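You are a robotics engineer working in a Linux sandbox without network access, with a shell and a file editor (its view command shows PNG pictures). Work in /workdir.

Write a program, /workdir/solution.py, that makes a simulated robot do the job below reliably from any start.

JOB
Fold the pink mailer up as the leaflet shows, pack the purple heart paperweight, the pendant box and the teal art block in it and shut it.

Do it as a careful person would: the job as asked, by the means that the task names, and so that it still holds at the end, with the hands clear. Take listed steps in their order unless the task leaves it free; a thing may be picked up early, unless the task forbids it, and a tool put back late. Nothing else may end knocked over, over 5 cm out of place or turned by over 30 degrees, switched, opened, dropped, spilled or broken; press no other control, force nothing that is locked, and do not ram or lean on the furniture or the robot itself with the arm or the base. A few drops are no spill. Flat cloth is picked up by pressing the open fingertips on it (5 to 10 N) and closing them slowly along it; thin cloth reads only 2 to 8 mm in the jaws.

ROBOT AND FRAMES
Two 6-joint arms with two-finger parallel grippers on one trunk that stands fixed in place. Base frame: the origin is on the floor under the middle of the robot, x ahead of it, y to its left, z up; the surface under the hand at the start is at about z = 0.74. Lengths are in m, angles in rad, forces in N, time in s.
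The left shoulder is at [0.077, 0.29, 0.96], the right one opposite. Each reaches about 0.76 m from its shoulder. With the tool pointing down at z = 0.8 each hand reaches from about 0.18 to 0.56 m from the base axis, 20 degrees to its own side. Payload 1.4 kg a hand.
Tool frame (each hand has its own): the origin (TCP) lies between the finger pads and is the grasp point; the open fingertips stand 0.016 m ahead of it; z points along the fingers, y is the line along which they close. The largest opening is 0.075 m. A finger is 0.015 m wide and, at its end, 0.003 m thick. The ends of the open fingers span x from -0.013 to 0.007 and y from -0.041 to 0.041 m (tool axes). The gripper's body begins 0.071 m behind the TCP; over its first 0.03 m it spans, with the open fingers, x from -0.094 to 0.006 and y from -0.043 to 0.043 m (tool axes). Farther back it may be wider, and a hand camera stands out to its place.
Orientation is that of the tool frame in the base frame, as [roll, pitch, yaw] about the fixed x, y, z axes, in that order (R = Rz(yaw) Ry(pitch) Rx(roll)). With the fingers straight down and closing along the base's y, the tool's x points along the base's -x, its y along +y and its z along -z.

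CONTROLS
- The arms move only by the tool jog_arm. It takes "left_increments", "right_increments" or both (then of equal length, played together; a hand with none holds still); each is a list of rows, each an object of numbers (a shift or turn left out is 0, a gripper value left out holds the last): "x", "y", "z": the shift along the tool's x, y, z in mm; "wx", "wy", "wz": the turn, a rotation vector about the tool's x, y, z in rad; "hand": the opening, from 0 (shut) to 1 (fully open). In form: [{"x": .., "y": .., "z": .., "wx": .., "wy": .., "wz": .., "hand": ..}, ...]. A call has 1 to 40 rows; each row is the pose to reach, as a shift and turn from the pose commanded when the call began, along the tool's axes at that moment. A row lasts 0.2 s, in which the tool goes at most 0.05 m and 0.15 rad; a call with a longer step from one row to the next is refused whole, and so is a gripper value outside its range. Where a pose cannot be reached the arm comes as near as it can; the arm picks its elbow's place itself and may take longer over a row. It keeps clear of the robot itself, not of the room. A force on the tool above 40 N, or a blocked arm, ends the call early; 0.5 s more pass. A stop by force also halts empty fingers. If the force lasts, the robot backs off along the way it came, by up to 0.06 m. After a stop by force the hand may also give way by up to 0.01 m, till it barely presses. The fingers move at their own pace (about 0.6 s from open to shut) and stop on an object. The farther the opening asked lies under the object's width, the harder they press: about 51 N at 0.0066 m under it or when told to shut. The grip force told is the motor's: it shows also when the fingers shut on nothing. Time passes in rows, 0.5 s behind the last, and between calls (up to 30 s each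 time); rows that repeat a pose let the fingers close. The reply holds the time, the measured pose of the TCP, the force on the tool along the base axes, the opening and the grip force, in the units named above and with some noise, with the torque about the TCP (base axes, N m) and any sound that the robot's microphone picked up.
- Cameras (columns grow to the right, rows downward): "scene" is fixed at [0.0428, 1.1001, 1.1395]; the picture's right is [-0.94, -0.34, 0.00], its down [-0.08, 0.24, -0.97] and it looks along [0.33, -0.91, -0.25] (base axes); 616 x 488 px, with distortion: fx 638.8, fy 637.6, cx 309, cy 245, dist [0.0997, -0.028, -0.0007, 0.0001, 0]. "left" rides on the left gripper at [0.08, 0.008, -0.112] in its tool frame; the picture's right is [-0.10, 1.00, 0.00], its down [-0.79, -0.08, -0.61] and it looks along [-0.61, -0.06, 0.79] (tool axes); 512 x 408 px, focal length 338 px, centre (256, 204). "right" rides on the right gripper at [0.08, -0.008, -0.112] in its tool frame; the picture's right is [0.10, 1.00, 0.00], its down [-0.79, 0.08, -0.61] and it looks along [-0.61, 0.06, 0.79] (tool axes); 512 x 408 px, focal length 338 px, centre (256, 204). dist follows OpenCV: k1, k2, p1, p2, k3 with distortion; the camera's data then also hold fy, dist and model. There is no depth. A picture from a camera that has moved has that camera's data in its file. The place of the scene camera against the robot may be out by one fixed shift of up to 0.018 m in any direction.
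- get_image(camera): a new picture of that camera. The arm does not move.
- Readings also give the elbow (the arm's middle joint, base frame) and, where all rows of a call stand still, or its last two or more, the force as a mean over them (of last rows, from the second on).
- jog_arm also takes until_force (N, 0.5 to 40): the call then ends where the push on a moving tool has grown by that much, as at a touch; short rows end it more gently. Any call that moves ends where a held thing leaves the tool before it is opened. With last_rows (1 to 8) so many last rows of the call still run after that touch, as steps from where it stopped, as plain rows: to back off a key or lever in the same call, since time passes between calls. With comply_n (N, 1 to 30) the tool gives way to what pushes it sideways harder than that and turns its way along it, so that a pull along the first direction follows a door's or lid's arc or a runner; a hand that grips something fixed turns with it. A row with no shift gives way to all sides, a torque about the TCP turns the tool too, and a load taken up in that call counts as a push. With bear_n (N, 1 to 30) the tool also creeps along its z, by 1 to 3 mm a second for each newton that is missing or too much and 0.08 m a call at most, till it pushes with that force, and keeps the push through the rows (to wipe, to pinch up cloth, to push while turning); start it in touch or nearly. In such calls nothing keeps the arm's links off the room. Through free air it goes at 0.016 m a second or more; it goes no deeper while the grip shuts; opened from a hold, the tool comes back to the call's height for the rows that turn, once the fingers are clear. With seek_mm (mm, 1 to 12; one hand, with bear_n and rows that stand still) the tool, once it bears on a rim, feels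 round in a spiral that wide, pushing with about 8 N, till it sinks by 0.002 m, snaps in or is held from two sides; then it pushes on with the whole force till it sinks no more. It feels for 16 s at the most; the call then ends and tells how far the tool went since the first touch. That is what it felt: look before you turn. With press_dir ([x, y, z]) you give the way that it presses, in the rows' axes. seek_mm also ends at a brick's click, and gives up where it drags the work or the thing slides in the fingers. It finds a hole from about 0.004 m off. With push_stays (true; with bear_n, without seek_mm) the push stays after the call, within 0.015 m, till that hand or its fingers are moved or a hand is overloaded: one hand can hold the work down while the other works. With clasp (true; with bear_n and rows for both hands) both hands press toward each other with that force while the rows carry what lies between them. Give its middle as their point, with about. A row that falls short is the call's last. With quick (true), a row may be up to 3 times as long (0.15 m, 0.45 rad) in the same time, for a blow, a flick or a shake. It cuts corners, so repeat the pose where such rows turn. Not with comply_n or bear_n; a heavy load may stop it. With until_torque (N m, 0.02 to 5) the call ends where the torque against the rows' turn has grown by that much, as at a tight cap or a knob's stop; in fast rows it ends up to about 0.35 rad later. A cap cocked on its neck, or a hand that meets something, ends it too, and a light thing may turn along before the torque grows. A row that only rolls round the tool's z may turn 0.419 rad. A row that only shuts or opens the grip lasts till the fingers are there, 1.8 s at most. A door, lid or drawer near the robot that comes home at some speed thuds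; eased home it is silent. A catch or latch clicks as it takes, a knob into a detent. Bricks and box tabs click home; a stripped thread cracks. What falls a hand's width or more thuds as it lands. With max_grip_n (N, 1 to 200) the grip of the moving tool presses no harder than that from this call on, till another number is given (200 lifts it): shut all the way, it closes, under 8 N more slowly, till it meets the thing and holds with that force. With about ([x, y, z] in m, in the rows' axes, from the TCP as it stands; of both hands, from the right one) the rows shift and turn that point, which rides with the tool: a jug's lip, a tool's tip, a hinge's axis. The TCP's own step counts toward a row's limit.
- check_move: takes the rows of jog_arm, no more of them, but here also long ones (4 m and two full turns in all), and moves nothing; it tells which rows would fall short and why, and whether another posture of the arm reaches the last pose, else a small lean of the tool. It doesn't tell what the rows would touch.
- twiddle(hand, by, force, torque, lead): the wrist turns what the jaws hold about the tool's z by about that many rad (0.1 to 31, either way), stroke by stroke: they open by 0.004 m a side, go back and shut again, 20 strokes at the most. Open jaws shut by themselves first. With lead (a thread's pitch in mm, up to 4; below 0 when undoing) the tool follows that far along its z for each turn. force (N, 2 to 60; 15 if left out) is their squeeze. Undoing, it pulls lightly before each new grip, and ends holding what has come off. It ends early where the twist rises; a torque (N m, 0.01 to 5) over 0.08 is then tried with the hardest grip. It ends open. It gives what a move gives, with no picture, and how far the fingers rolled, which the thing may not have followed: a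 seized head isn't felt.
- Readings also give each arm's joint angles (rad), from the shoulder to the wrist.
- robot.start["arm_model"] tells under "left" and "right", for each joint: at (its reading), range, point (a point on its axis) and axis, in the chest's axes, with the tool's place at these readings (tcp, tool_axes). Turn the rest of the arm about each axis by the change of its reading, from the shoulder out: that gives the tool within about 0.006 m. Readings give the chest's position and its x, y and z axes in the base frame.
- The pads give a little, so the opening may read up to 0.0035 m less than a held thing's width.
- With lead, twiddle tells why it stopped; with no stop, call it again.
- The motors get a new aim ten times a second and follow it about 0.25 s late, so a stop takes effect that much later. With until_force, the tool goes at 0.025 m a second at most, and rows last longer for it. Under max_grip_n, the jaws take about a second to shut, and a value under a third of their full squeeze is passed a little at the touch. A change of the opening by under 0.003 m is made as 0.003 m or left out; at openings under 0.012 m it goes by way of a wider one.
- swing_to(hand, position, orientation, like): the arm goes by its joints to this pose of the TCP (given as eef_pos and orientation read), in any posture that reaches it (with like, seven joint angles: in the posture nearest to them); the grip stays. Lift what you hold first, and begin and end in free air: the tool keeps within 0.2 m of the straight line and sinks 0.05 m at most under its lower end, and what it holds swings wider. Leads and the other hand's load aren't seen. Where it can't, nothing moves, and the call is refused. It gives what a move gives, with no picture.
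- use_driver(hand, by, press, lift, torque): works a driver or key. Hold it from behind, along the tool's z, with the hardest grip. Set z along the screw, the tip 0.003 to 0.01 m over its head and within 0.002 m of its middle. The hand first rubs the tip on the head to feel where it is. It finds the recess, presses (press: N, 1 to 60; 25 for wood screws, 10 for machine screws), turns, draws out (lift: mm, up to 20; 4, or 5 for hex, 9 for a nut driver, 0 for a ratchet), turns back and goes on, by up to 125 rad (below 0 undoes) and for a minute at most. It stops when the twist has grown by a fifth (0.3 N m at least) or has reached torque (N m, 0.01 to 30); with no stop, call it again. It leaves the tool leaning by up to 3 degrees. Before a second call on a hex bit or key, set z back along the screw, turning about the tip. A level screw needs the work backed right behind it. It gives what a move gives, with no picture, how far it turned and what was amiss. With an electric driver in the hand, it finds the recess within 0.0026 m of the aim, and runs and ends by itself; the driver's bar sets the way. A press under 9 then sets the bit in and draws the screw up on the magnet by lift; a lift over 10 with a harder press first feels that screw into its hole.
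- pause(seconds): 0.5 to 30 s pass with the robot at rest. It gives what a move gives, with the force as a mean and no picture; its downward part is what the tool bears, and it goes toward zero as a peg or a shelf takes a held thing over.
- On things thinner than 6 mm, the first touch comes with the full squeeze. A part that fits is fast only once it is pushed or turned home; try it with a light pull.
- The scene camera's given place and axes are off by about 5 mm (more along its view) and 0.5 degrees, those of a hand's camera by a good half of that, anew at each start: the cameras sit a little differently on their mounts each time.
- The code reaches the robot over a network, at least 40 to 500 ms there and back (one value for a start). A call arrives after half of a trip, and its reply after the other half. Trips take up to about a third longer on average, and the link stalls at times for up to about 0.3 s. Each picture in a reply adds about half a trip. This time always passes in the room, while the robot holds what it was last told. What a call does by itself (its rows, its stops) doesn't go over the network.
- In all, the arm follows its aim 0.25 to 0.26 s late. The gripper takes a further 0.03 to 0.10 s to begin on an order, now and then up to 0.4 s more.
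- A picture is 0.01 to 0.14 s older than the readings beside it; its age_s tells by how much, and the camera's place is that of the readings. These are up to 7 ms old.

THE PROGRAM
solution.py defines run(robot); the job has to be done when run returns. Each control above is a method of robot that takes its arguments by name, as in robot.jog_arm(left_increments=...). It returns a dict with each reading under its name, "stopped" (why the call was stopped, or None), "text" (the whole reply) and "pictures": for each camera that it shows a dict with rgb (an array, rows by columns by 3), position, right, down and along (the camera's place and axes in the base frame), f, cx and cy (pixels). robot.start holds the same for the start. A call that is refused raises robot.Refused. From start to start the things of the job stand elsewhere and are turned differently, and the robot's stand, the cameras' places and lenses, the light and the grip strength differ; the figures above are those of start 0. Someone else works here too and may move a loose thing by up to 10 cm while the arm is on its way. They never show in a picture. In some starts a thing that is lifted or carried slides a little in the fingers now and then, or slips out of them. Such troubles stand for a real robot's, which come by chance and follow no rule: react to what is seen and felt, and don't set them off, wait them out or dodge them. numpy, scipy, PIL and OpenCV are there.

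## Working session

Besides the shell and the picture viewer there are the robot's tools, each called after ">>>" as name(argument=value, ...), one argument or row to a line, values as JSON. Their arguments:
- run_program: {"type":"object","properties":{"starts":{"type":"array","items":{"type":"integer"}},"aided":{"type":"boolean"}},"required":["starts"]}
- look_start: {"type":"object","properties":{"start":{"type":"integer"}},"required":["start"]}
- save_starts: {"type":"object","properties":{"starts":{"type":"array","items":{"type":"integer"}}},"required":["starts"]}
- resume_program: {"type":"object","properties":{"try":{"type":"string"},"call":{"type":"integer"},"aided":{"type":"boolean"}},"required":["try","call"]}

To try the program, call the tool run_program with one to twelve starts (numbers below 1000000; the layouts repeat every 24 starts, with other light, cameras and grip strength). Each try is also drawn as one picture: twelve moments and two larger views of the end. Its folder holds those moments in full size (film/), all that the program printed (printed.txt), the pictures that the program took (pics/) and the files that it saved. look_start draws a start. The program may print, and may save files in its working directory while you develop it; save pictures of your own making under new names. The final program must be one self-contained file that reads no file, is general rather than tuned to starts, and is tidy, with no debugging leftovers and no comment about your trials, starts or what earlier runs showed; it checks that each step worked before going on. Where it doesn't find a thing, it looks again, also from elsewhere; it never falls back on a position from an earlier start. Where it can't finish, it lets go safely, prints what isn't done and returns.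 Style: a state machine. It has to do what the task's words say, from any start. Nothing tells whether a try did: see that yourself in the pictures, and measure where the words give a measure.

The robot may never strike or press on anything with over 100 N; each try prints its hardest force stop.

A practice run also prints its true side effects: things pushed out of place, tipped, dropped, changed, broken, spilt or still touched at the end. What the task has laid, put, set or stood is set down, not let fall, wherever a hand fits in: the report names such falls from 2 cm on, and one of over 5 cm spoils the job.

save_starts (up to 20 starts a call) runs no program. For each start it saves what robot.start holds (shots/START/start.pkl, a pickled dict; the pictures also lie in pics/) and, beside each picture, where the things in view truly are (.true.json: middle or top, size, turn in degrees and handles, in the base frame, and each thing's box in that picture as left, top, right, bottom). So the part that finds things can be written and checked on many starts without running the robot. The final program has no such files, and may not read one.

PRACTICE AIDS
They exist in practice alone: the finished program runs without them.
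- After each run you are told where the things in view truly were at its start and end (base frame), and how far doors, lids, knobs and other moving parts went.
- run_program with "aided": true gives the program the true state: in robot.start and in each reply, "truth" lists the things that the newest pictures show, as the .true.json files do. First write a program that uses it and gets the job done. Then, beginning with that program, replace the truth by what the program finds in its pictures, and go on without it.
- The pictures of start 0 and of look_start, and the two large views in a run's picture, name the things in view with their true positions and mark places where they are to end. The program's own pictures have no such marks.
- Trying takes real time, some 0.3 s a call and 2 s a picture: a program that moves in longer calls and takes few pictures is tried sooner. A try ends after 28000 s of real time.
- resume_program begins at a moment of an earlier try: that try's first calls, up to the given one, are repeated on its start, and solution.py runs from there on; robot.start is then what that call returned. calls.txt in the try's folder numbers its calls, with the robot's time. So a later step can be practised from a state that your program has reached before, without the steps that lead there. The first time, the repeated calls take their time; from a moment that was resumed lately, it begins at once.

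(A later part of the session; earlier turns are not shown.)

```bash
cd /workdir && cat src/card.py src/vision.py src/calib.py
```

```text
# The mailer's frame: origin under the middle of its floor, x along the long side, y towards the lid.
THICK = .003
HALF_X, HALF_Y, WALL = .0882, .0515, .058


def mirrored(points):
    return [(-x, y) for x, y in reversed(points)]


def build_panels():
    """For each panel: its parent, a point on its crease, the crease's axis and its outline in the flat blank (mm)."""
    def whole(half):
        return half + mirrored(half)

    ear = [(85, 53.8), (126.5, 54.3), (131.3, 58.5), (131, 93.2), (108, 106.5), (85, 107.8)]
    panels = {
        'floor': (None, (0, 0), (1, 0), whole([(88.2, -51.5), (88.2, 51.5)])),
        'front': ('floor', (0, -51.5), (-1, 0), whole([(.1, -99.5), (6.2, -101.5), (9.6, -105.5), (10.5, -110), (85, -110), (85, -51.5)])),
        'back': ('floor', (0, 51.5), (1, 0), whole([(85, 51.5), (85, 109.4)])),
        'lid': ('back', (0, 109.4), (1, 0), whole([(77, 109.4), (77, 208.5)])),
        'tuck': ('lid', (0, 208.5), (1, 0), whole([(73.4, 208.5), (73.3, 243), (71.2, 248.9), (68.2, 253.4), (61.6, 258.8), (56, 261.7)]))}
    for tag, g in (('R', 1), ('L', -1)):
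        side = {
            'front ear': ('front', 85, [(x, -y) for x, y in reversed(ear)]),
            'back ear': ('back', 85, ear),
            'outer': ('floor', 88.2, [(88.2, -53.3), (146.4, -53.3), (146.4, 53.3), (88.2, 53.3)]),
            'top': ('outer' + tag, 146.4, [(146.4, -49.2), (153.2, -49.2), (153.2, 49.2), (146.4, 49.2)]),
            'inner': ('top' + tag, 153.2, [(153.2, -49.2), (210.5, -46.2), (210.5, 46.2), (153.2, 49.2)]),
            'wing': ('lid', 77, [(77, 111.5), (88.6, 114), (100.3, 121.3), (110.5, 131.7), (119.3, 143.5), (125.6, 154.7), (125.5, 186.7), (77, 203.5)])}
        for name, (parent, x, outline) in side.items():
            panels[name + tag] = (parent, (g * x, 0), (0, -g), outline if g > 0 else mirrored(outline))
    return {name: (parent, np.array([*point, 1.5]) / 1000, np.array([*axis, 0.]), np.array(outline) / 1000)
            for name, (parent, point, axis, outline) in panels.items()}


PANELS = build_panels()


def panel_poses(angles):
    """Where each panel of the flat blank has gone, in the mailer's frame (angles in degrees)."""
    poses = {None: np.eye(4)}
    for name, (parent, point, axis, _) in PANELS.items():
        poses[name] = poses[parent] @ hinge(point, axis, angles.get(name, 0.) * DEG)
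    return poses


def flat_rim(step=.004):
    """Points on the rim of the flat blank, with their outward normals."""
    outlines = [panel[3].astype('f4') for panel in PANELS.values()]
    points, normals = [], []
    for outline in outlines:
        for a, b in zip(outline, np.roll(outline, -1, 0)):
            count = int(np.linalg.norm(b - a) / step + .5)
            normal = unit([b[1] - a[1], a[0] - b[0]])
            for p in a + (np.arange(count)[:, None] + .5) / max(count, 1) * (b - a):
                probe = tuple((p + .004 * normal).tolist())
                if all(cv2.pointPolygonTest(o, probe, True) < -.002 for o in outlines):
                    points.append([*p, THICK])
                    normals.append([*normal, 0])
    return np.array(points), np.array(normals)


RIM, RIM_NORMAL = flat_rim()


def on_table(x, y, yaw):
    return pose(rot([0, 0, yaw]), [x, y, TABLE])


class View:
    """A picture of a hand camera, with the joint readings at which it was taken."""

    def __init__(self, picture, arm):
        self.arm, self.gap = arm, arm.gap
        self.f, self.centre = picture['f'], np.array([picture['cx'], picture['cy']])
        axes = Rot.from_matrix(np.array([picture['right'], picture['down'], picture['along']]).T).as_matrix()
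        self.q = arm.chain.ik(pose(axes, picture['position']) @ inv(MOUNT[arm.side]), arm.q)[0]
        self.sag = arm.sag(self.q)
        self.rgb = cv2.GaussianBlur(picture['rgb'].astype('f4'), (0, 0), .7)
        logs = np.log(cv2.GaussianBlur(self.rgb, (0, 0), .7) + 3)
        self.red, self.yellow = logs[..., 0] - logs[..., 1], logs[..., 1] - logs[..., 2]
        self.bright = self.rgb.max(2)
        self.pink = (self.red > .17) & (self.red < .7) & (self.yellow > -.13) & (self.yellow < .1 + .2 * self.red) & (self.bright > 45)
        self.blue = (self.red < -.04) & (self.red > -.33) & (self.yellow < .05) & (self.yellow > -.25) & (self.bright > 45)

    def camera(self, error=None):
        return self.arm.tool(self.q, error, self.sag) @ self.arm.mount(error)

    def pixels(self, points):
        """Pixels of points in the camera's frame."""
        return points[..., :2] / np.maximum(points[..., 2:], 1e-3) * self.f + self.centre

    def project(self, points):
        return self.pixels(apply(inv(self.camera()), points))

    def on_plane(self, pixels, z):
        """Where the rays of these pixels meet the level plane at height z."""
        C = self.camera()
        pixels = np.asarray(pixels, float)
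        rays = np.concatenate([(pixels - self.centre) / self.f, np.ones(pixels.shape[:-1] + (1,))], -1) @ C[:3, :3].T
        return C[:3, 3] + rays * ((z - C[2, 3]) / np.minimum(rays[..., 2:], -1e-3))


def sample(image, pixels, outside=0.):
    return map_coordinates(image, [pixels[..., 1], pixels[..., 0]], order=1, cval=outside, output=float)


def find_blank(view):
    """Rough place (x, y, yaw) of the flat blank on the table, and how well it matches."""
    cell, half = .005, 56
    xs, ys = np.arange(-.1, 1., cell), np.arange(-.6, .6, cell)
    grid = np.stack([*np.meshgrid(xs, ys), np.full((len(ys), len(xs)), TABLE)], -1)
    local = apply(inv(view.camera()), grid)
    evidence = sample(view.pink.astype('f4') - view.blue, view.pixels(local)) * (local[..., 2] > .05)
    best = (-np.inf, None)
    for yaw in np.arange(0, 360, 4) * DEG:
        shape = np.zeros((2 * half + 1,) * 2, 'u1')
        for panel in PANELS.values():
            corners = panel[3] @ rot([0, 0, yaw])[:2, :2].T / cell + half
            cv2.fillPoly(shape, [np.round(corners).astype('i4')], 1)
        kernel = 2. * shape - cv2.dilate(shape, np.ones((11, 11)))
        score = cv2.filter2D(evidence.astype('f4'), -1, kernel.astype('f4'), borderType=cv2.BORDER_CONSTANT) / shape.sum()
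        row, col = np.unravel_index(score.argmax(), score.shape)
        if score[row, col] > best[0]:
            best = score[row, col], np.array([xs[col], ys[row], yaw])
    return best[1], best[0]


def rim_edges(view, T, reach):
    """Where the picture turns from pink to table, across the rim of the blank at T in the camera's frame."""
    at = view.pixels(apply(T, RIM))
    along = view.pixels(apply(T, RIM + np.cross([0, 0, .001], RIM_NORMAL))) - at
    across = np.c_[along[:, 1], -along[:, 0]] / (np.linalg.norm(along, axis=1)[:, None] + 1e-9)
    across *= np.sign(((view.pixels(apply(T, RIM + .001 * RIM_NORMAL)) - at) * across).sum(1))[:, None]
    steps = np.arange(-reach - 3, reach + 3.1, .5)
    probes = at[:, None] + steps[:, None] * across[:, None]
    redness = sample(view.rgb[..., 0] - view.rgb[..., 2], probes)
    framed = (sample(view.pink.astype('f4'), probes[:, :-12]) > .5) & (sample(view.blue.astype('f4'), probes[:, 12:]) > .5)
    drop = (redness[:, 4:-8] - redness[:, 8:-4]) * framed
    steps = steps[6:-6]
    k = np.clip(np.argmax(drop * np.exp(-.5 * (steps / reach) ** 2), 1), 1, len(steps) - 2)
    a, b, c = (drop[np.arange(len(k)), k + d] for d in (-1, 0, 1))
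    good = (a > 0) & (c > 0) & (b >= a) & (b >= c) & (b > 8)
    offset = steps[k] + .25 * (a - c) / np.minimum(a - 2 * b + c, -1e-6)
    return RIM[good], (at + offset[:, None] * across)[good], across[good]


def nudge(x):
    return pose(rot(x[:3]), x[3:6])


def fit_blank(view, mailer):
    """Pose of the flat blank in the camera's frame and the weights of that measurement, or None."""
    T = inv(view.camera()) @ mailer
    for reach in (36, 28, 20, 12, 6, 3, 3):
        points, found, across = rim_edges(view, T, reach)
        if len(points) < 45:
            return None

        def gaps(x):
            return ((view.pixels(apply(nudge(x) @ T, points)) - found) * across).sum(1)

        fit = least_squares(lambda x: np.r_[gaps(x), x[:3] * reach * 3, x[3:] * reach * 100], np.zeros(6),
                            loss='cauchy', f_scale=max(.5, reach / 6), max_nfev=12)
        T = nudge(fit.x) @ T
    rest = gaps(np.zeros(6))
    if np.median(np.abs(rest)) > .5:
        return None
    J = np.array([(gaps(d) - rest) / 1e-5 for d in np.eye(6) * 1e-5]).T
    spread = np.linalg.inv(J.T @ J / len(J) * 12 + np.eye(6)) * .3 ** 2 + np.diag([.001 ** 2] * 3 + [.0002 ** 2] * 3)
    return T, np.linalg.cholesky(np.linalg.inv(spread)).T


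def apex(gap, sign):
    """The end of one finger as its camera sees it, in the tool's frame."""
    return np.array([.0045, sign * (gap / 2 + .0013), .016])


def find_apexes(views):
    """Pixels of both fingers' ends, from pictures taken at one opening."""
    view = views[0]
    image = np.percentile([v.bright for v in views], 70, axis=0).astype('f4')
    to_camera = inv(MOUNT[view.arm.side])
    found = []
    for sign in (1, -1):
        tip, root = view.pixels(apply(to_camera, apex(view.gap, sign) + [[0, 0, 0], [0, sign * .001, -.015]]))
        ahead = unit(tip - root)
        steps = np.arange(-26, 26, .25)
        grid = tip + np.stack(np.meshgrid(steps, steps), -1)
        patch = sample(image, grid)
        dark = patch < (np.percentile(patch, 5) + np.percentile(patch, 65)) / 2
        _, labels, stats, _ = cv2.connectedComponentsWithStats(dark.astype('u1'))
        finger = grid[labels == 1 + stats[1:, cv2.CC_STAT_AREA].argmax()]
        lead = finger @ ahead
        end = finger[lead > lead.max() - 3].mean(0)
        found.append(end + ahead * (np.percentile(lead[lead > lead.max() - 3], 92) - end @ ahead))
    return np.array(found)


def viewing_pose(side, place, target, heading):
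    """Tool pose that puts the camera at place, looking at target, with the picture's down towards heading."""
    along = unit(np.asarray(target) - place)
    down = np.array([np.cos(heading), np.sin(heading), 0])
    down = unit(down - along * (down @ along))
    return pose(np.array([np.cross(down, along), down, along]).T, place) @ inv(MOUNT[side])


def park_pose(side):
    return pose(DOWN, [.26, .36 if side == 'left' else -.36, .98])


def adjust(rig, sightings, place, apexes=()):
    """Fit both arms' errors and the blank's place to all sightings of it; return that place."""
    def misfit(x):
        errors = dict(zip(SIDES, x[3:].reshape(2, -1) * Arm.SPREAD))
        mailer = on_table(*(place + x[:3] * .01))
        parts = [x[3:]]
        for view, T, weights in sightings:
            E = inv(view.camera(errors[view.arm.side])) @ mailer @ inv(T)
            e = weights @ np.r_[cv2.Rodrigues(E[:3, :3])[0].ravel(), E[:3, 3]]
            parts.append(e / (1 + e @ e / 30) ** .25)
        for view, pixels in apexes:
            tips = apply(inv(view.arm.mount(errors[view.arm.side])), [apex(view.gap, 1), apex(view.gap, -1)])
            e = (view.pixels(tips) - pixels).ravel() / .4
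            parts.append(e / (1 + e @ e / 100) ** .25)
        return np.concatenate(parts)

    x = np.concatenate([np.zeros(3)] + [rig[side].error / Arm.SPREAD for side in SIDES])
    fit = least_squares(misfit, x, max_nfev=8)
    for side, error in zip(SIDES, fit.x[3:].reshape(2, -1)):
        rig[side].error = error * Arm.SPREAD
    print('adjust', len(sightings), round(fit.cost, 1))
    return place + fit.x[:3] * .01


def survey(rig):
    """Find the blank and calibrate both arms on it."""
    for side in SIDES:
        rig.swing(side, rig[side].solve(park_pose(side))[0])
    sightings, apexes, place = [], [], None
    for side, g in zip(SIDES, (1, -1)):
        arm = rig[side]
        rig.swing(side, arm.solve(pose(DOWN, [.3, g * .04, 1.]))[0])
        view = rig.look(side)
        rough, score = find_blank(view)
        print(side, 'rough', rough, score)
        place = rough if place is None else place
        seen = fit_blank(view, on_table(*rough))
        if seen:
            sightings.append((view, *seen))
            place = adjust(rig, sightings, place, apexes)
        middle = apply(on_table(*place), [0, .03, 0])
        for dx, dy, z, heading in ((-.18, .0, .26, 0), (-.2, .16, .28, -.6), (-.05, .2, .27, -1.5), (-.1, .1, .36, -1.),
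                                   (-.16, -.1, .3, .5), (-.06, -.12, .3, 1.3), (-.12, .05, .3, 1.), (.0, .1, .3, -1.7),
                                   (-.24, .05, .22, .0), (-.1, .0, .34, -.2)):
            T = viewing_pose(side, middle + [dx, g * dy, z], middle + [.04, 0, 0], g * heading)
            q, short = arm.solve(T, arm.chain.at)
            T = arm.tool(q)
            if short > .03 or T[2, 3] < TABLE + .08:
                continue
            try:
                rig.swing(side, np.clip(q, arm.chain.range[:, 0] + .03, arm.chain.range[:, 1] - .03))
            except rig.robot.Refused:
                continue
            view = rig.look(side)
            seen = fit_blank(view, on_table(*place))
            if seen:
                sightings.append((view, *seen))
        views = [view for view, _, _ in sightings if view.arm is arm]
        apexes.append((views[0], find_apexes(views)))
        place = adjust(rig, sightings, place, apexes)
        rig.swing(side, arm.solve(park_pose(side), arm.chain.at)[0])
    return place, sightings
```

```bash
cd /workdir && cat src/hand.py src/dev0.py src/e6.py build.py mock.py show.py tools_log.py
```

```text
UP = np.array([0, 0, 1.])
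X, Y = np.eye(3)[:2]


def mm(*values):
    return np.array(values, float) / 1000


def hand_pose(point, pointing, closing, on=(.002, 0, .016)):
    """Tool pose whose fingers point and close as given, with the tool's point `on` at `point`."""
    z = unit(pointing)
    y = unit(np.asarray(closing, float) - z * (z @ closing))
    R = np.array([np.cross(y, z), y, z]).T
    return pose(R, np.asarray(point) - R @ on)


def lean(towards, degrees):
    """The direction that leans from straight down towards a level direction."""
    return np.cos(degrees * DEG) * np.array([0, 0, -1.]) + np.sin(degrees * DEG) * unit([*towards[:2], 0])


class Finger:
    """A point at the end of a finger, moved about in the mailer's frame while the hand keeps its attitude."""

    def __init__(self, rig, side, mailer, pointing, closing, gap=0., on=(.003, 0, .016)):
        self.rig, self.side, self.arm, self.mailer = rig, side, rig[side], mailer
        self.pointing, self.closing, self.gap, self.on = pointing, closing, gap, np.array(on)

    def pose(self, point):
        return self.mailer @ hand_pose(point, self.pointing, self.closing, self.on)

    def where(self):
        return apply(inv(self.mailer) @ self.arm.loaded(), self.on)

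    def rows(self, points, pushes=(0, 0, 0)):
        return self.rig.rows(self.side, [self.pose(p) for p in points], self.gap / .075, np.asarray(pushes) @ self.mailer[:3, :3].T)

    def follow(self, points, pushes=(0, 0, 0)):
        self.rig.play({self.side: self.rows(points, pushes)})

    def go(self, *points, speed=.12):
        self.rig.move(self.side, *[self.pose(p) for p in points], speed=speed, hand=self.gap / .075)

    def swing(self, point):
        self.rig.swing(self.side, self.arm.solve(self.pose(point), self.arm.chain.at)[0])

    def push_to(self, point, way, force, across=(0, 0, 0)):
        """Push along a way with more and more force till the finger has come as far as the point."""
        for _ in range(5):
            missing = (point - self.where()) @ way
            if missing < .0007:
                break
            force += missing * 270
            self.follow([point], [way * force + across])
        return force


import pickle, base64
np.set_printoptions(precision=1, suppress=True, linewidth=200)
SHORT = {'front wall': 'F', 'back wall': 'B', 'lid': 'lid', 'tuck flap': 'tuck', 'left front ear': 'feL', 'right front ear': 'feR', 'left back ear': 'beL', 'right back ear': 'beR',
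         'left outer wall': 'oL', 'right outer wall': 'oR', 'left wall top': 'tL', 'right wall top': 'tR', 'left inner wall': 'iL', 'right inner wall': 'iR', 'left lid wing': 'wL', 'right lid wing': 'wR'}
class Log:
    def __init__(self, robot, base=0):
        self.r = robot; self.start = robot.start; self.Refused = robot.Refused; self.log = [('start', {}, robot.start)]; self.n = base; self.last = robot.start; self.marks = {}
    def __getattr__(self, name):
        def call(**k):
            self.n += 1
            r = getattr(self.r, name)(**k); self.log.append((name, k, r)); self.last = r; r['n'] = self.n
            for line in r['text'].split('\n'):
                if 'sound' in line or 'heard' in line: print('   SOUND', self.n, line)
            if r['stopped']: print('   STOP', self.n, r['stopped'])
            return r
        return call
    def save(self):
        pickle.dump(self.log, open('log.pkl', 'wb')); pickle.dump(self.marks, open('marks.pkl', 'wb'))

def mark(rig, name, **state):
    r = rig.robot
    r.marks[name] = dict(n=r.n, start={k: v for k, v in r.start.items() if k not in ('pictures', 'truth')},
                         arms={s: dict(error=a.error, aim=a.aim, aim_q=a.aim_q, hand=a.hand, q=a.q, gap=a.gap, force=a.force) for s, a in rig.arms.items()}, state=pickle.loads(pickle.dumps(state)))
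    print('MARK', name, r.n)

def restore(robot):
    m = pickle.loads(base64.b64decode(RESUME)); robot = Log(robot, m['n']); robot.start = m['start']; rig = Rig(robot)
    for s in SIDES: rig[s].__dict__.update(m['arms'][s])
    return rig, m['state']

def truth(rig):
    T = {t['name']: t for t in rig.robot.last.get('truth', [])}
    a = ' '.join(f"{SHORT[n[12:]]}={t['now']:.0f}" for n, t in sorted(T.items()) if 'now' in t and abs(t['now']) > .6)
    m = T.get('pink mailer')
    return a + (f" M={[round(v * 1000) for v in m['centre']]},{m['yaw']:.0f},t{m['tilt']:.0f}" if m else '')

def tell(rig, M, tag='', sides=SIDES, cams=(), on=(.002, 0, .016)):
    for c in cams:
        rig.robot.get_image(camera=c); rig.robot.log[-1][1]['tag'] = tag
    s = ''
    for side in sides:
        a = rig[side]; T = inv(M) @ a.loaded(); C = inv(M) @ a.target()
        s += f" {side[0]}:{apply(T, on) * 1e3} d{(apply(T, [0, 0, .016]) - apply(C, [0, 0, .016])) * 1e3} P{M[:3, :3].T @ a.felt()} g{a.gap * 1e3:.1f}"
    print(rig.robot.n, tag, s, truth(rig))
def bend(e):
    return -33 * np.log(1 - e / 35)
def elastic(a):
    return 35 * (1 - np.exp(-a / 33))

def drag(rig, M, M2, N=5):
    F = {'left': (Finger(rig, 'left', M, lean(X, 8), -X), mm(-120, 0, 3)), 'right': (Finger(rig, 'right', M, lean(-X, 8), -X), mm(120, 0, 3))}
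    for f, p in F.values():
        f.swing(p + .06 * UP); f.go(p + .006 * UP)
    rig.play({s: f.rows([p + .003 * UP, p, p], [[0, 0, 0], [0, 0, -N / 2], [0, 0, -N]]) for s, (f, p) in F.items()})
    rows = {}
    for s, (f, p) in F.items():
        way = unit(apply(M2, p) - apply(M, p))
        poses = [blend(M, M2, u) @ inv(M) @ f.pose(p) for u in np.linspace(0, 1, 12)]
        rows[s] = rig.rows(s, poses + poses[-1:] * 2, 0., [-N * UP + .55 * N * way] * 12 + [-N * UP, 0 * UP])
    rig.play(rows)
    rig.play({s: rig.rows(s, rig.line(s, [pose(p=[0, 0, .08]) @ rig[s].target()], .12)) for s in SIDES})

def relook(rig, side, place):
    rig.swing(side, rig[side].solve(viewing_pose(side, apply(on_table(*place), [0, -.12, .27]), apply(on_table(*place), [0, .05, 0]), place[2] + np.pi / 2), rig[side].chain.at)[0])
    view = rig.look(side)
    if not view: return place
    T = view.camera() @ fit_blank(view, on_table(*place))[0]
    return np.array([T[0, 3], T[1, 3], np.arctan2(T[1, 0], T[0, 0])])

def pry(f, edge, inward, r, P, Fp, top, down=3):
    e = np.array([edge[0], edge[1], 0]); out = e - .004 * inward
    f.go(out + .03 * UP, out + .006 * UP)
    f.follow([out + .003 * UP, out, out], [[0, 0, 0], [0, 0, 0], [0, 0, -6]])
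    e[2] = f.where()[2]
    f.follow([e - d * inward for d in (.004, .002, 0, 0, 0)], [-down * UP + P * k * inward for k in (0, .3, .6, 1, 1)])
    p0 = f.where()
    aa = np.linspace(0, top * DEG, 6)[1:, None]
    t, n = inward * np.cos(aa) - UP * np.sin(aa), inward * np.sin(aa) + UP * np.cos(aa)
    f.follow(e + r * inward - r * t, P * t + Fp * aa / aa[-1] * n)
    p1 = f.where(); left = np.linalg.norm(p1 - e - r * inward) - r; t = truth(f.rig)
    f.go(p1 - .015 * inward, out + p1[2] * UP); f.rig.robot.get_image(camera=f.side)
    print('pry', f'{e[2] * 1e3:.1f}', p0 * 1e3, p1 * 1e3, f'{left * 1e3:.1f}', t, '| rest', truth(f.rig))
    return left > -.005

def run(robot):
    if RESUME: rig, st = restore(robot); place = st['place']
    else:
        rig = Rig(Log(robot))
    try:
        if not RESUME:
            place, _ = survey(rig); mark(rig, 'cal', place=place)
            goal = np.array([.39, -.03, -62 * DEG])
            drag(rig, on_table(*place), on_table(*goal))
            rig.swing('right', rig['right'].solve(park_pose('right'), rig['right'].chain.at)[0])
            place = relook(rig, 'left', goal); print('dragged', place * [1e3, 1e3, 1 / DEG], truth(rig)); mark(rig, 'std', place=place)
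        M = on_table(*place)
        rig.swing('left', rig['left'].solve(park_pose('left'), rig['left'].chain.at)[0])
        h = Finger(rig, 'right', M, lean(-X, 35), -X); p = mm(65, 10, 3)
        h.swing(p + .05 * UP); h.go(p + .006 * UP); h.follow([p + .003 * UP, p, p, p], [[0, 0, -f] for f in (0, 7, 14, 22)]); tell(rig, M, 'hold', ['right'])
        mark(rig, 'hold', place=place)
        f = Finger(rig, 'left', M, lean(Y, 6), Y, .045, (.0035, -.0225, .016))
        f.swing(mm(-45, -114, 50))
        for k in range(3):
            if pry(f, mm(-45, -110), Y, .058, 9, 2, 33): break
        mark(rig, 'front', place=place)
        f.go(mm(-45, -114, 80))
        f = Finger(rig, 'left', M, lean(-Y, 3), -X, 0, (.005, 0, .016))
        f.swing(mm(-107, 200, 60))
        for k in range(3):
            if pry(f, mm(-107, 193.5), -Y, .084, 7, 1, 24): break
        mark(rig, 'back', place=place)
    finally:
        rig.robot.save()
#!/usr/bin/env python3
# build.py exp [run mark]
import sys, glob, pickle, base64, os
parts=[p for p in ['kin','arm','card','vision','calib','hand'] if os.path.exists(f'/workdir/src/{p}.py')]
s=''.join(open(f'/workdir/src/{p}.py').read() for p in parts)
open('/workdir/lib.py','w').write(s)
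s+=open('/workdir/src/dev0.py').read()
if len(sys.argv)>2:
    d=sorted(glob.glob(f'/workdir/runs/{int(sys.argv[2]):03d}_*'))[0]; m=pickle.load(open(d+'/marks.pkl','rb'))[sys.argv[3]]
    s+=f"\nRESUME = {base64.b64encode(pickle.dumps(m))!r}\n"; print('resume',os.path.basename(d),m['n'])
else: s+="\nRESUME = None\n"
s+=open(f'/workdir/src/{sys.argv[1]}.py').read()
compile(s,'solution.py','exec'); open('/workdir/solution.py','w').write(s)
# kinematic dry run of solution.py: catches reach errors. usage: ./py mock.py [start]
import sys, pickle, base64, runpy, numpy as np, os
os.chdir('/workdir/tmp')
G=runpy.run_path('/workdir/solution.py'); globals().update({k:G[k] for k in ('Chain','pose','rot','Rot','SIDES','read_pose','DEG')})
class Refused(Exception): pass
class Mock:
    Refused=Refused
    def __init__(s):
        m=pickle.loads(base64.b64decode(G['RESUME'])); s.start=m['start']
        s.ch={a:Chain(s.start,a) for a in SIDES}; s.q={a:m['arms'][a]['aim_q'].copy() for a in SIDES}; s.hand={a:m['arms'][a]['hand'] for a in SIDES}
        s.T={a:s.ch[a].fk(s.q[a]) for a in SIDES}; s.rows=0
    def reply(s):
        r=dict(text='',stopped=None,pictures={},truth=[],clock=s.rows*.2)
        for a in SIDES:
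            T=s.T[a]; r[a+'_eef_pos']=T[:3,3]; r[a+'_orientation']=Rot.from_matrix(T[:3,:3]).as_euler('xyz'); r[a+'_joint angles']=np.insert(s.q[a],2,0)
            r[a+'_finger_gap']=s.hand[a]*.075; r[a+'_force']=[0,0,0]
        return r
    def jog_arm(s,left_increments=None,right_increments=None,**k):
        for a,rows in (('left',left_increments),('right',right_increments)):
            if not rows: continue
            T0=s.T[a]; s.rows+=len(rows)
            for w in rows:
                T=T0@pose(rot([w['wx'],w['wy'],w['wz']]),np.array([w['x'],w['y'],w['z']])/1e3)
                d=np.linalg.inv(s.T[a])@T; ang=np.linalg.norm(Rot.from_matrix(d[:3,:3]).as_rotvec())
                if np.linalg.norm(d[:3,3])>.05 or ang>.15: print('!!! LONG ROW',a,np.round(d[:3,3],3),round(ang,2))
                q,e1,e2=s.ch[a].ik(T,s.q[a])
                if e1>.001 or e2>.01: print('!!! SHORT',a,round(e1,4),round(e2,3),np.round(q/DEG))
                if np.abs(q-s.q[a]).max()>.4: print('!!! JUMP',a,np.round((q-s.q[a])/DEG))
                s.q[a]=q; s.T[a]=T; s.hand[a]=w['hand']
        return s.reply()
    def swing_to(s,hand,position,orientation,like):
        s.q[hand]=np.array(like)[Chain.USED]; s.T[hand]=s.ch[hand].fk(s.q[hand]); return s.reply()
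    def pause(s,seconds): return s.reply()
    def get_image(s,camera): return dict(text='',stopped=None,pictures={})
G['run'](Mock())
# show.py run cam[,cam] [first last step] [scale cols]
from tools_log import *
L=load(sys.argv[1]); cams=sys.argv[2].split(','); a=[float(x) for x in sys.argv[3:]]+[0,9999,1,.75,4][len(sys.argv)-3:]
P=[p for p in pics(L,cams) if a[0]<=p[3].get('n',0)<=a[1] and p[0]>0][::int(a[2])]
mont([bgr(p[2]) for p in P],int(a[4]),'tmp/m1.png',a[3],[f"{p[3].get('n')} {L[p[0]][1].get('tag','')}" for p in P]); print(len(P))
import pickle, glob, numpy as np, cv2, sys
from tools_mont import mont
def load(n):
    d=sorted(glob.glob(f'/workdir/runs/{int(n):03d}_*'))[0]
    return pickle.load(open(d+'/log.pkl','rb'))
def pics(log,cams=('left','right','scene')):
    return [(i,c,p,r) for i,(n,k,r) in enumerate(log) if isinstance(r,dict) for c,p in r.get('pictures',{}).items() if c in cams]
def bgr(p): return np.ascontiguousarray(p['rgb'][...,::-1])
```

>>> run_program(
  starts=[0],
  aided=true,
)

```text
start 0: the program crashed; ended at 89 s after 70 calls; force stops 0; side effects: mailer is still touched; picture: runs/020_start0/film.png
truly, at the start (base frame, m): pink mailer middle [0.405, -0.06, 0.741], turned -68.0 degrees; purple heart paperweight middle [0.484, 0.293, 0.748], turned 101.0 degrees; pink mailer inside top [0.408, -0.058, 0.743], turned -68.0 degrees; pendant box middle [0.691, 0.121, 0.748], turned 87.0 degrees; teal art block middle [0.436, -0.408, 0.748], turned 35.0 degrees; pink mailer front wall middle [0.33, -0.089, 0.741], turned to 0.0 degrees (shut 90.0, open 0.0); pink mailer right front ear middle [0.371, -0.189, 0.741], turned to -0.0 degrees (shut 90.0, open 0.0); pink mailer left inner wall middle [0.337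, 0.109, 0.741], turned to -0.0 degrees (shut 90.0, open 0.0); pink mailer left wall top middle [0.349, 0.08, 0.741], turned to -0.0 degrees (shut 90.0, open 0.0); pink mailer left outer wall middle [0.361, 0.05, 0.741], turned to -0.0 degrees (shut 90.0, open 0.0); pink mailer left front ear middle [0.291, 0.011, 0.741], turned to -0.0 degrees (shut 90.0, open 0.0); pink mailer right outer wall middle [0.448, -0.169, 0.741], turned to -0.0 degrees (shut 90.0, open 0.0); pink mailer right wall top middle [0.46, -0.199, 0.741], turned to -0.0 degrees (shut 90.0, open 0.0); pink mailer left back ear middle [0.438, 0.069, 0.741], turned to 0.0 degrees (shut 90.0, open 0.0); pink mailer right inner wall middle [0.472, -0.228, 0.741], turned to -0.0 degrees (shut 90.0, open 0.0); pink mailer back wall middle [0.479, -0.03, 0.741], turned to -0.0 degrees (shut 90.0, open 0.0)
truly, at the end (base frame, m): pink mailer middle [0.387, -0.032, 0.741], turned -66.0 degrees; purple heart paperweight middle [0.484, 0.293, 0.748], turned 101.0 degrees; pink mailer inside top [0.391, -0.031, 0.743], turned -66.0 degrees; pendant box middle [0.691, 0.121, 0.748], turned 87.0 degrees; teal art block middle [0.436, -0.408, 0.748], turned 35.0 degrees; pink mailer right outer wall middle [0.434, -0.14, 0.742], turned to 0.1 degrees (shut 90.0, open 0.0); pink mailer right back ear middle [0.503, -0.099, 0.742], turned to 0.1 degrees (shut 90.0, open 0.0); pink mailer right wall top middle [0.447, -0.17, 0.742], turned to 0.3 degrees (shut 90.0, open 0.0); pink mailer front wall middle [0.314, -0.064, 0.747], turned to 11.8 degrees (shut 90.0, open 0.0); pink mailer right front ear middle [0.358, -0.162, 0.747], turned to 0.0 degrees (shut 90.0, open 0.0); pink mailer back wall middle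 [0.461, 0.0, 0.742], turned to 0.0 degrees (shut 90.0, open 0.0); pink mailer right inner wall middle [0.46, -0.199, 0.742], turned to -0.0 degrees (shut 90.0, open 0.0); pink mailer left front ear middle [0.272, 0.034, 0.747], turned to 0.0 degrees (shut 90.0, open 0.0); pink mailer right lid wing middle [0.573, -0.058, 0.742], turned to 0.0 degrees (shut 90.0, open 0.0); pink mailer left outer wall middle [0.34, 0.075, 0.742], turned to 0.0 degrees (shut 90.0, open 0.0); pink mailer lid middle [0.533, 0.032, 0.742], turned to -0.0 degrees (shut 90.0, open 0.0)
truly, parts that move: pink mailer front wall turns from 90 (shut) to 0 (open) degrees: 0 at the start, 0 to 33.1 on the way, 11.8 at the end; pink mailer right front ear turns from 90 (shut) to 0 (open) degrees: -0 at the start, -0 to -0 on the way, 0 at the end; pink mailer left inner wall turns from 90 (shut) to 0 (open) degrees: -0 at the start, -0 to -0 on the way, -0 at the end; pink mailer left wall top turns from 90 (shut) to 0 (open) degrees: -0 at the start, -0 to 0.4 on the way, 0.3 at the end; pink mailer left outer wall turns from 90 (shut) to 0 (open) degrees: -0 at the start, -0 to -0 on the way, 0 at the end; pink mailer left front ear turns from 90 (shut) to 0 (open) degrees: -0 at the start, -0 to -0 on the way, 0 at the end; pink mailer right outer wall turns from 90 (shut) to 0 (open) degrees: -0 at the start, -0 to 0.1 on the way, 0.1 at the end; pink mailer right wall top turns from 90 (shut) to 0 (open) degrees: -0 at the start, -0 to 0.3 on the way, 0.3 at the end
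left rough [ 0.4 -0.   5.1] 1.067238059124435
adjust 1 0.6
adjust 7 35.0
right rough [ 0.4 -0.1  5.1] 1.0922715638383298
adjust 8 36.8
adjust 16 89.9
MARK cal 36
dragged [394.8 -40.2 -63.4]  M=[384, -36, 741],-63,t0
MARK std 46
50 hold  r:[62.   7.9  5.2] d[-37.7 -11.2  44. ] P[  1.3   0.4 -19. ] g0.0  M=[384, -36, 741],-63,t0
MARK hold 50
pry -1.0 [ -44.7 -105.3   -2. ] [-51.  -94.   24.6] -8.4 F=27 M=[387, -33, 741],-66,t0 | rest F=8 M=[387, -33, 741],-66,t0
pry -0.9 [-44.7 -98.4  -2. ] [-45.  -89.1  24.1] -13.3 F=33 M=[387, -33, 741],-66,t0 | rest F=12 M=[387, -33, 741],-66,t0
pry -1.5 [-44.3 -97.4  -1. ] [-43.9 -89.   22.7] -13.8 F=32 M=[387, -32, 741],-66,t0 | rest F=12 M=[387, -32, 741],-66,t0
MARK front 69
Traceback (most recent call last):
  File "solution.py", line 717, in run
    f.go(mm(-45, -114, 80))
    ~~~~^^^^^^^^^^^^^^^^^^^
  File "solution.py", line 594, in go
    self.rig.move(self.side, *[self.pose(p) for p in points], speed=speed, hand=self.gap / .075)
    ~~~~~~~~~~~~~^^^^^^^^^^^^^^^^^^^^^^^^^^^^^^^^^^^^^^^^^^^^^^^^^^^^^^^^^^^^^^^^^^^^^^^^^^^^^^^
  File "solution.py", line 269, in move
    return self.play({side: self.rows(side, self.line(side, goals, speed), hand)}, **options)
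           ~~~~~~~~~^^^^^^^^^^^^^^^^^^^^^^^^^^^^^^^^^^^^^^^^^^^^^^^^^^^^^^^^^^^^^^^^^^^^^^^^^
  File "solution.py", line 239, in play
    raise Failure(short[0])
<run_path>.Failure: left hand out of reach, approached as far as the arm can: row 3 (row 3: the arm would meet the other arm; short by 0.007 m and 0.0 rad)
```

View /workdir/start0/pics/000_scene.png

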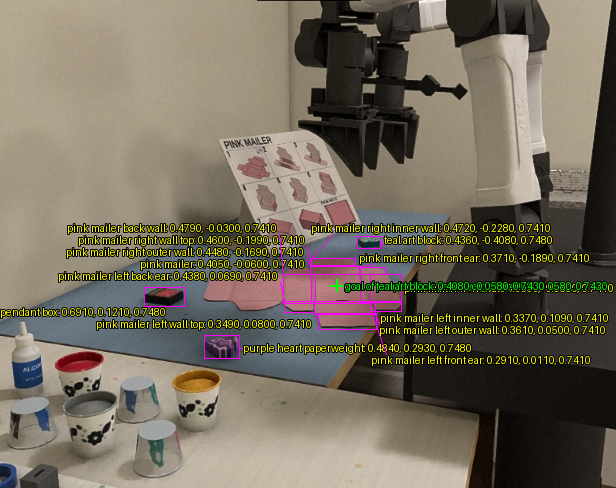

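View /workdir/runs/020_start0/film.png

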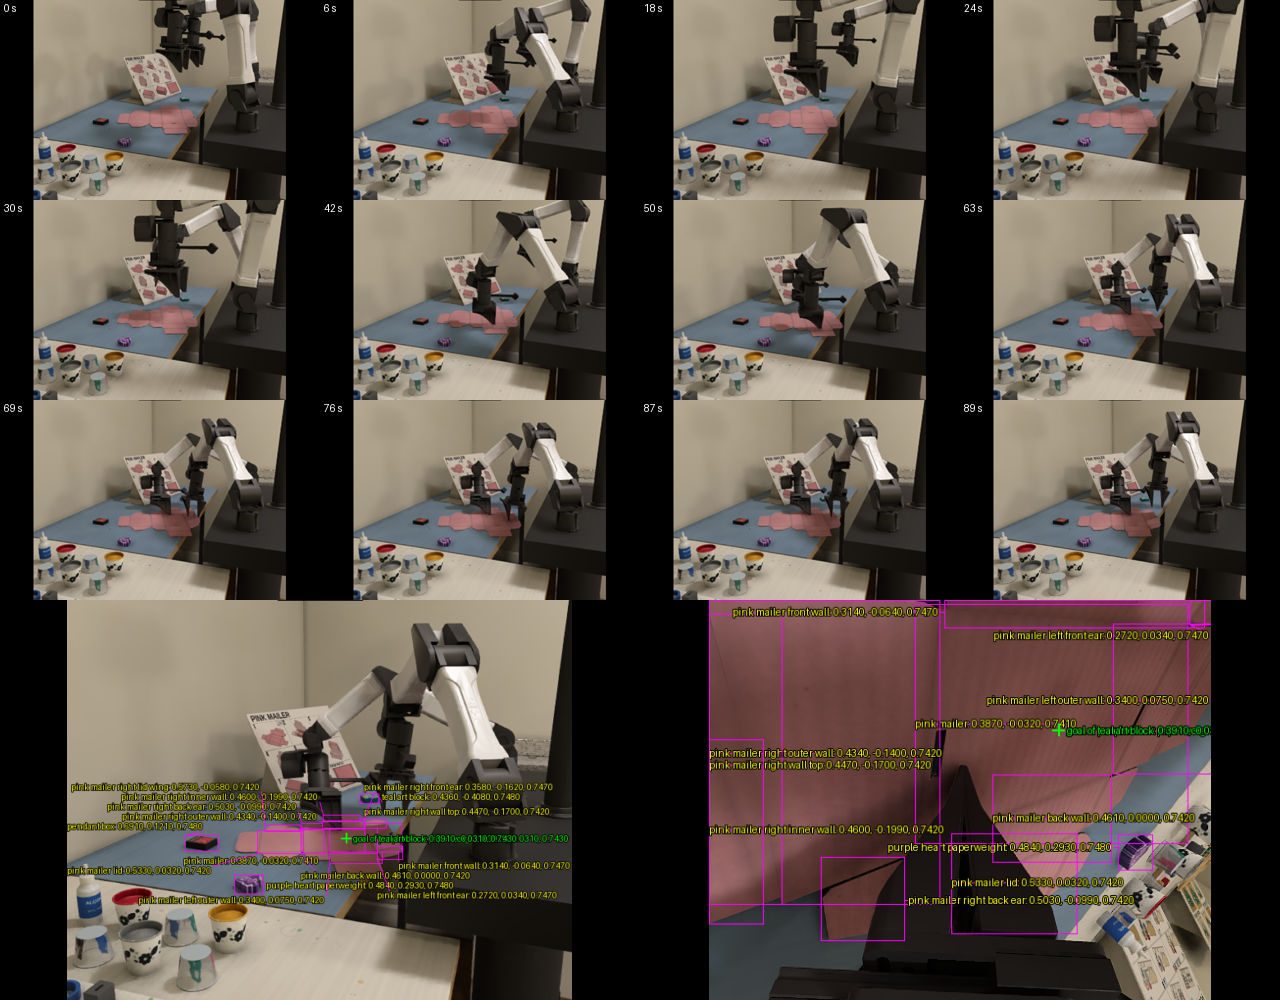

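```bash
cd /workdir && ls runs && cat tools_mont.py && ls runs/020_start0/film && ./py - <<'E'
import cv2,glob
fs=sorted(glob.glob('/workdir/runs/020_start0/film/*'))
import numpy as np
ims=[cv2.imread(f) for f in fs]
print([i.shape for i in ims])
a=cv2.resize(ims[0][0:230,300:580],None,fx=2.2,fy=2.2,interpolation=cv2.INTER_CUBIC)
b=cv2.resize(ims[11][110:340,260:540],None,fx=2.2,fy=2.2,interpolation=cv2.INTER_CUBIC)
o=np.hstack([a,b]).astype('f4')/255
cv2.imwrite('/workdir/tmp/m1.png',(o**.55*255).astype('u1'))
E
```

```text
003_start4
004_start3
005_start8
006_start3
007_start4
008_start4
009_start4
010_start4
011_start4
012_start4
013_start4
014_start4
015_start4
016_start4
017_start4
018_start4
019_start4
020_start0
import sys, cv2, numpy as np
def mont(files, cols, out, scale=1.0, labels=None):
    ims=[cv2.imread(f) if isinstance(f,str) else f for f in files]
    ims=[cv2.resize(i,None,fx=scale,fy=scale,interpolation=cv2.INTER_AREA if scale<1 else cv2.INTER_CUBIC) for i in ims]
    h=max(i.shape[0] for i in ims); w=max(i.shape[1] for i in ims)
    rows=(len(ims)+cols-1)//cols
    M=np.zeros((rows*h,cols*w,3),np.uint8)
    for k,i in enumerate(ims):
        M[k//cols*h:k//cols*h+i.shape[0],k%cols*w:k%cols*w+i.shape[1]]=i
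        if labels: cv2.putText(M,str(labels[k]),(k%cols*w+4,k//cols*h+16),0,0.5,(0,255,255),1,cv2.LINE_AA)
    cv2.imwrite(out,M)
00_0s.png
01_6s.png
02_18s.png
03_24s.png
04_30s.png
05_42s.png
06_50s.png
07_63s.png
08_69s.png
09_76s.png
10_87s.png
11_89s.png
[(400, 640, 3), (400, 640, 3), (400, 640, 3), (400, 640, 3), (400, 640, 3), (400, 640, 3), (400, 640, 3), (400, 640, 3), (400, 640, 3), (400, 640, 3), (400, 640, 3), (400, 640, 3)]
```

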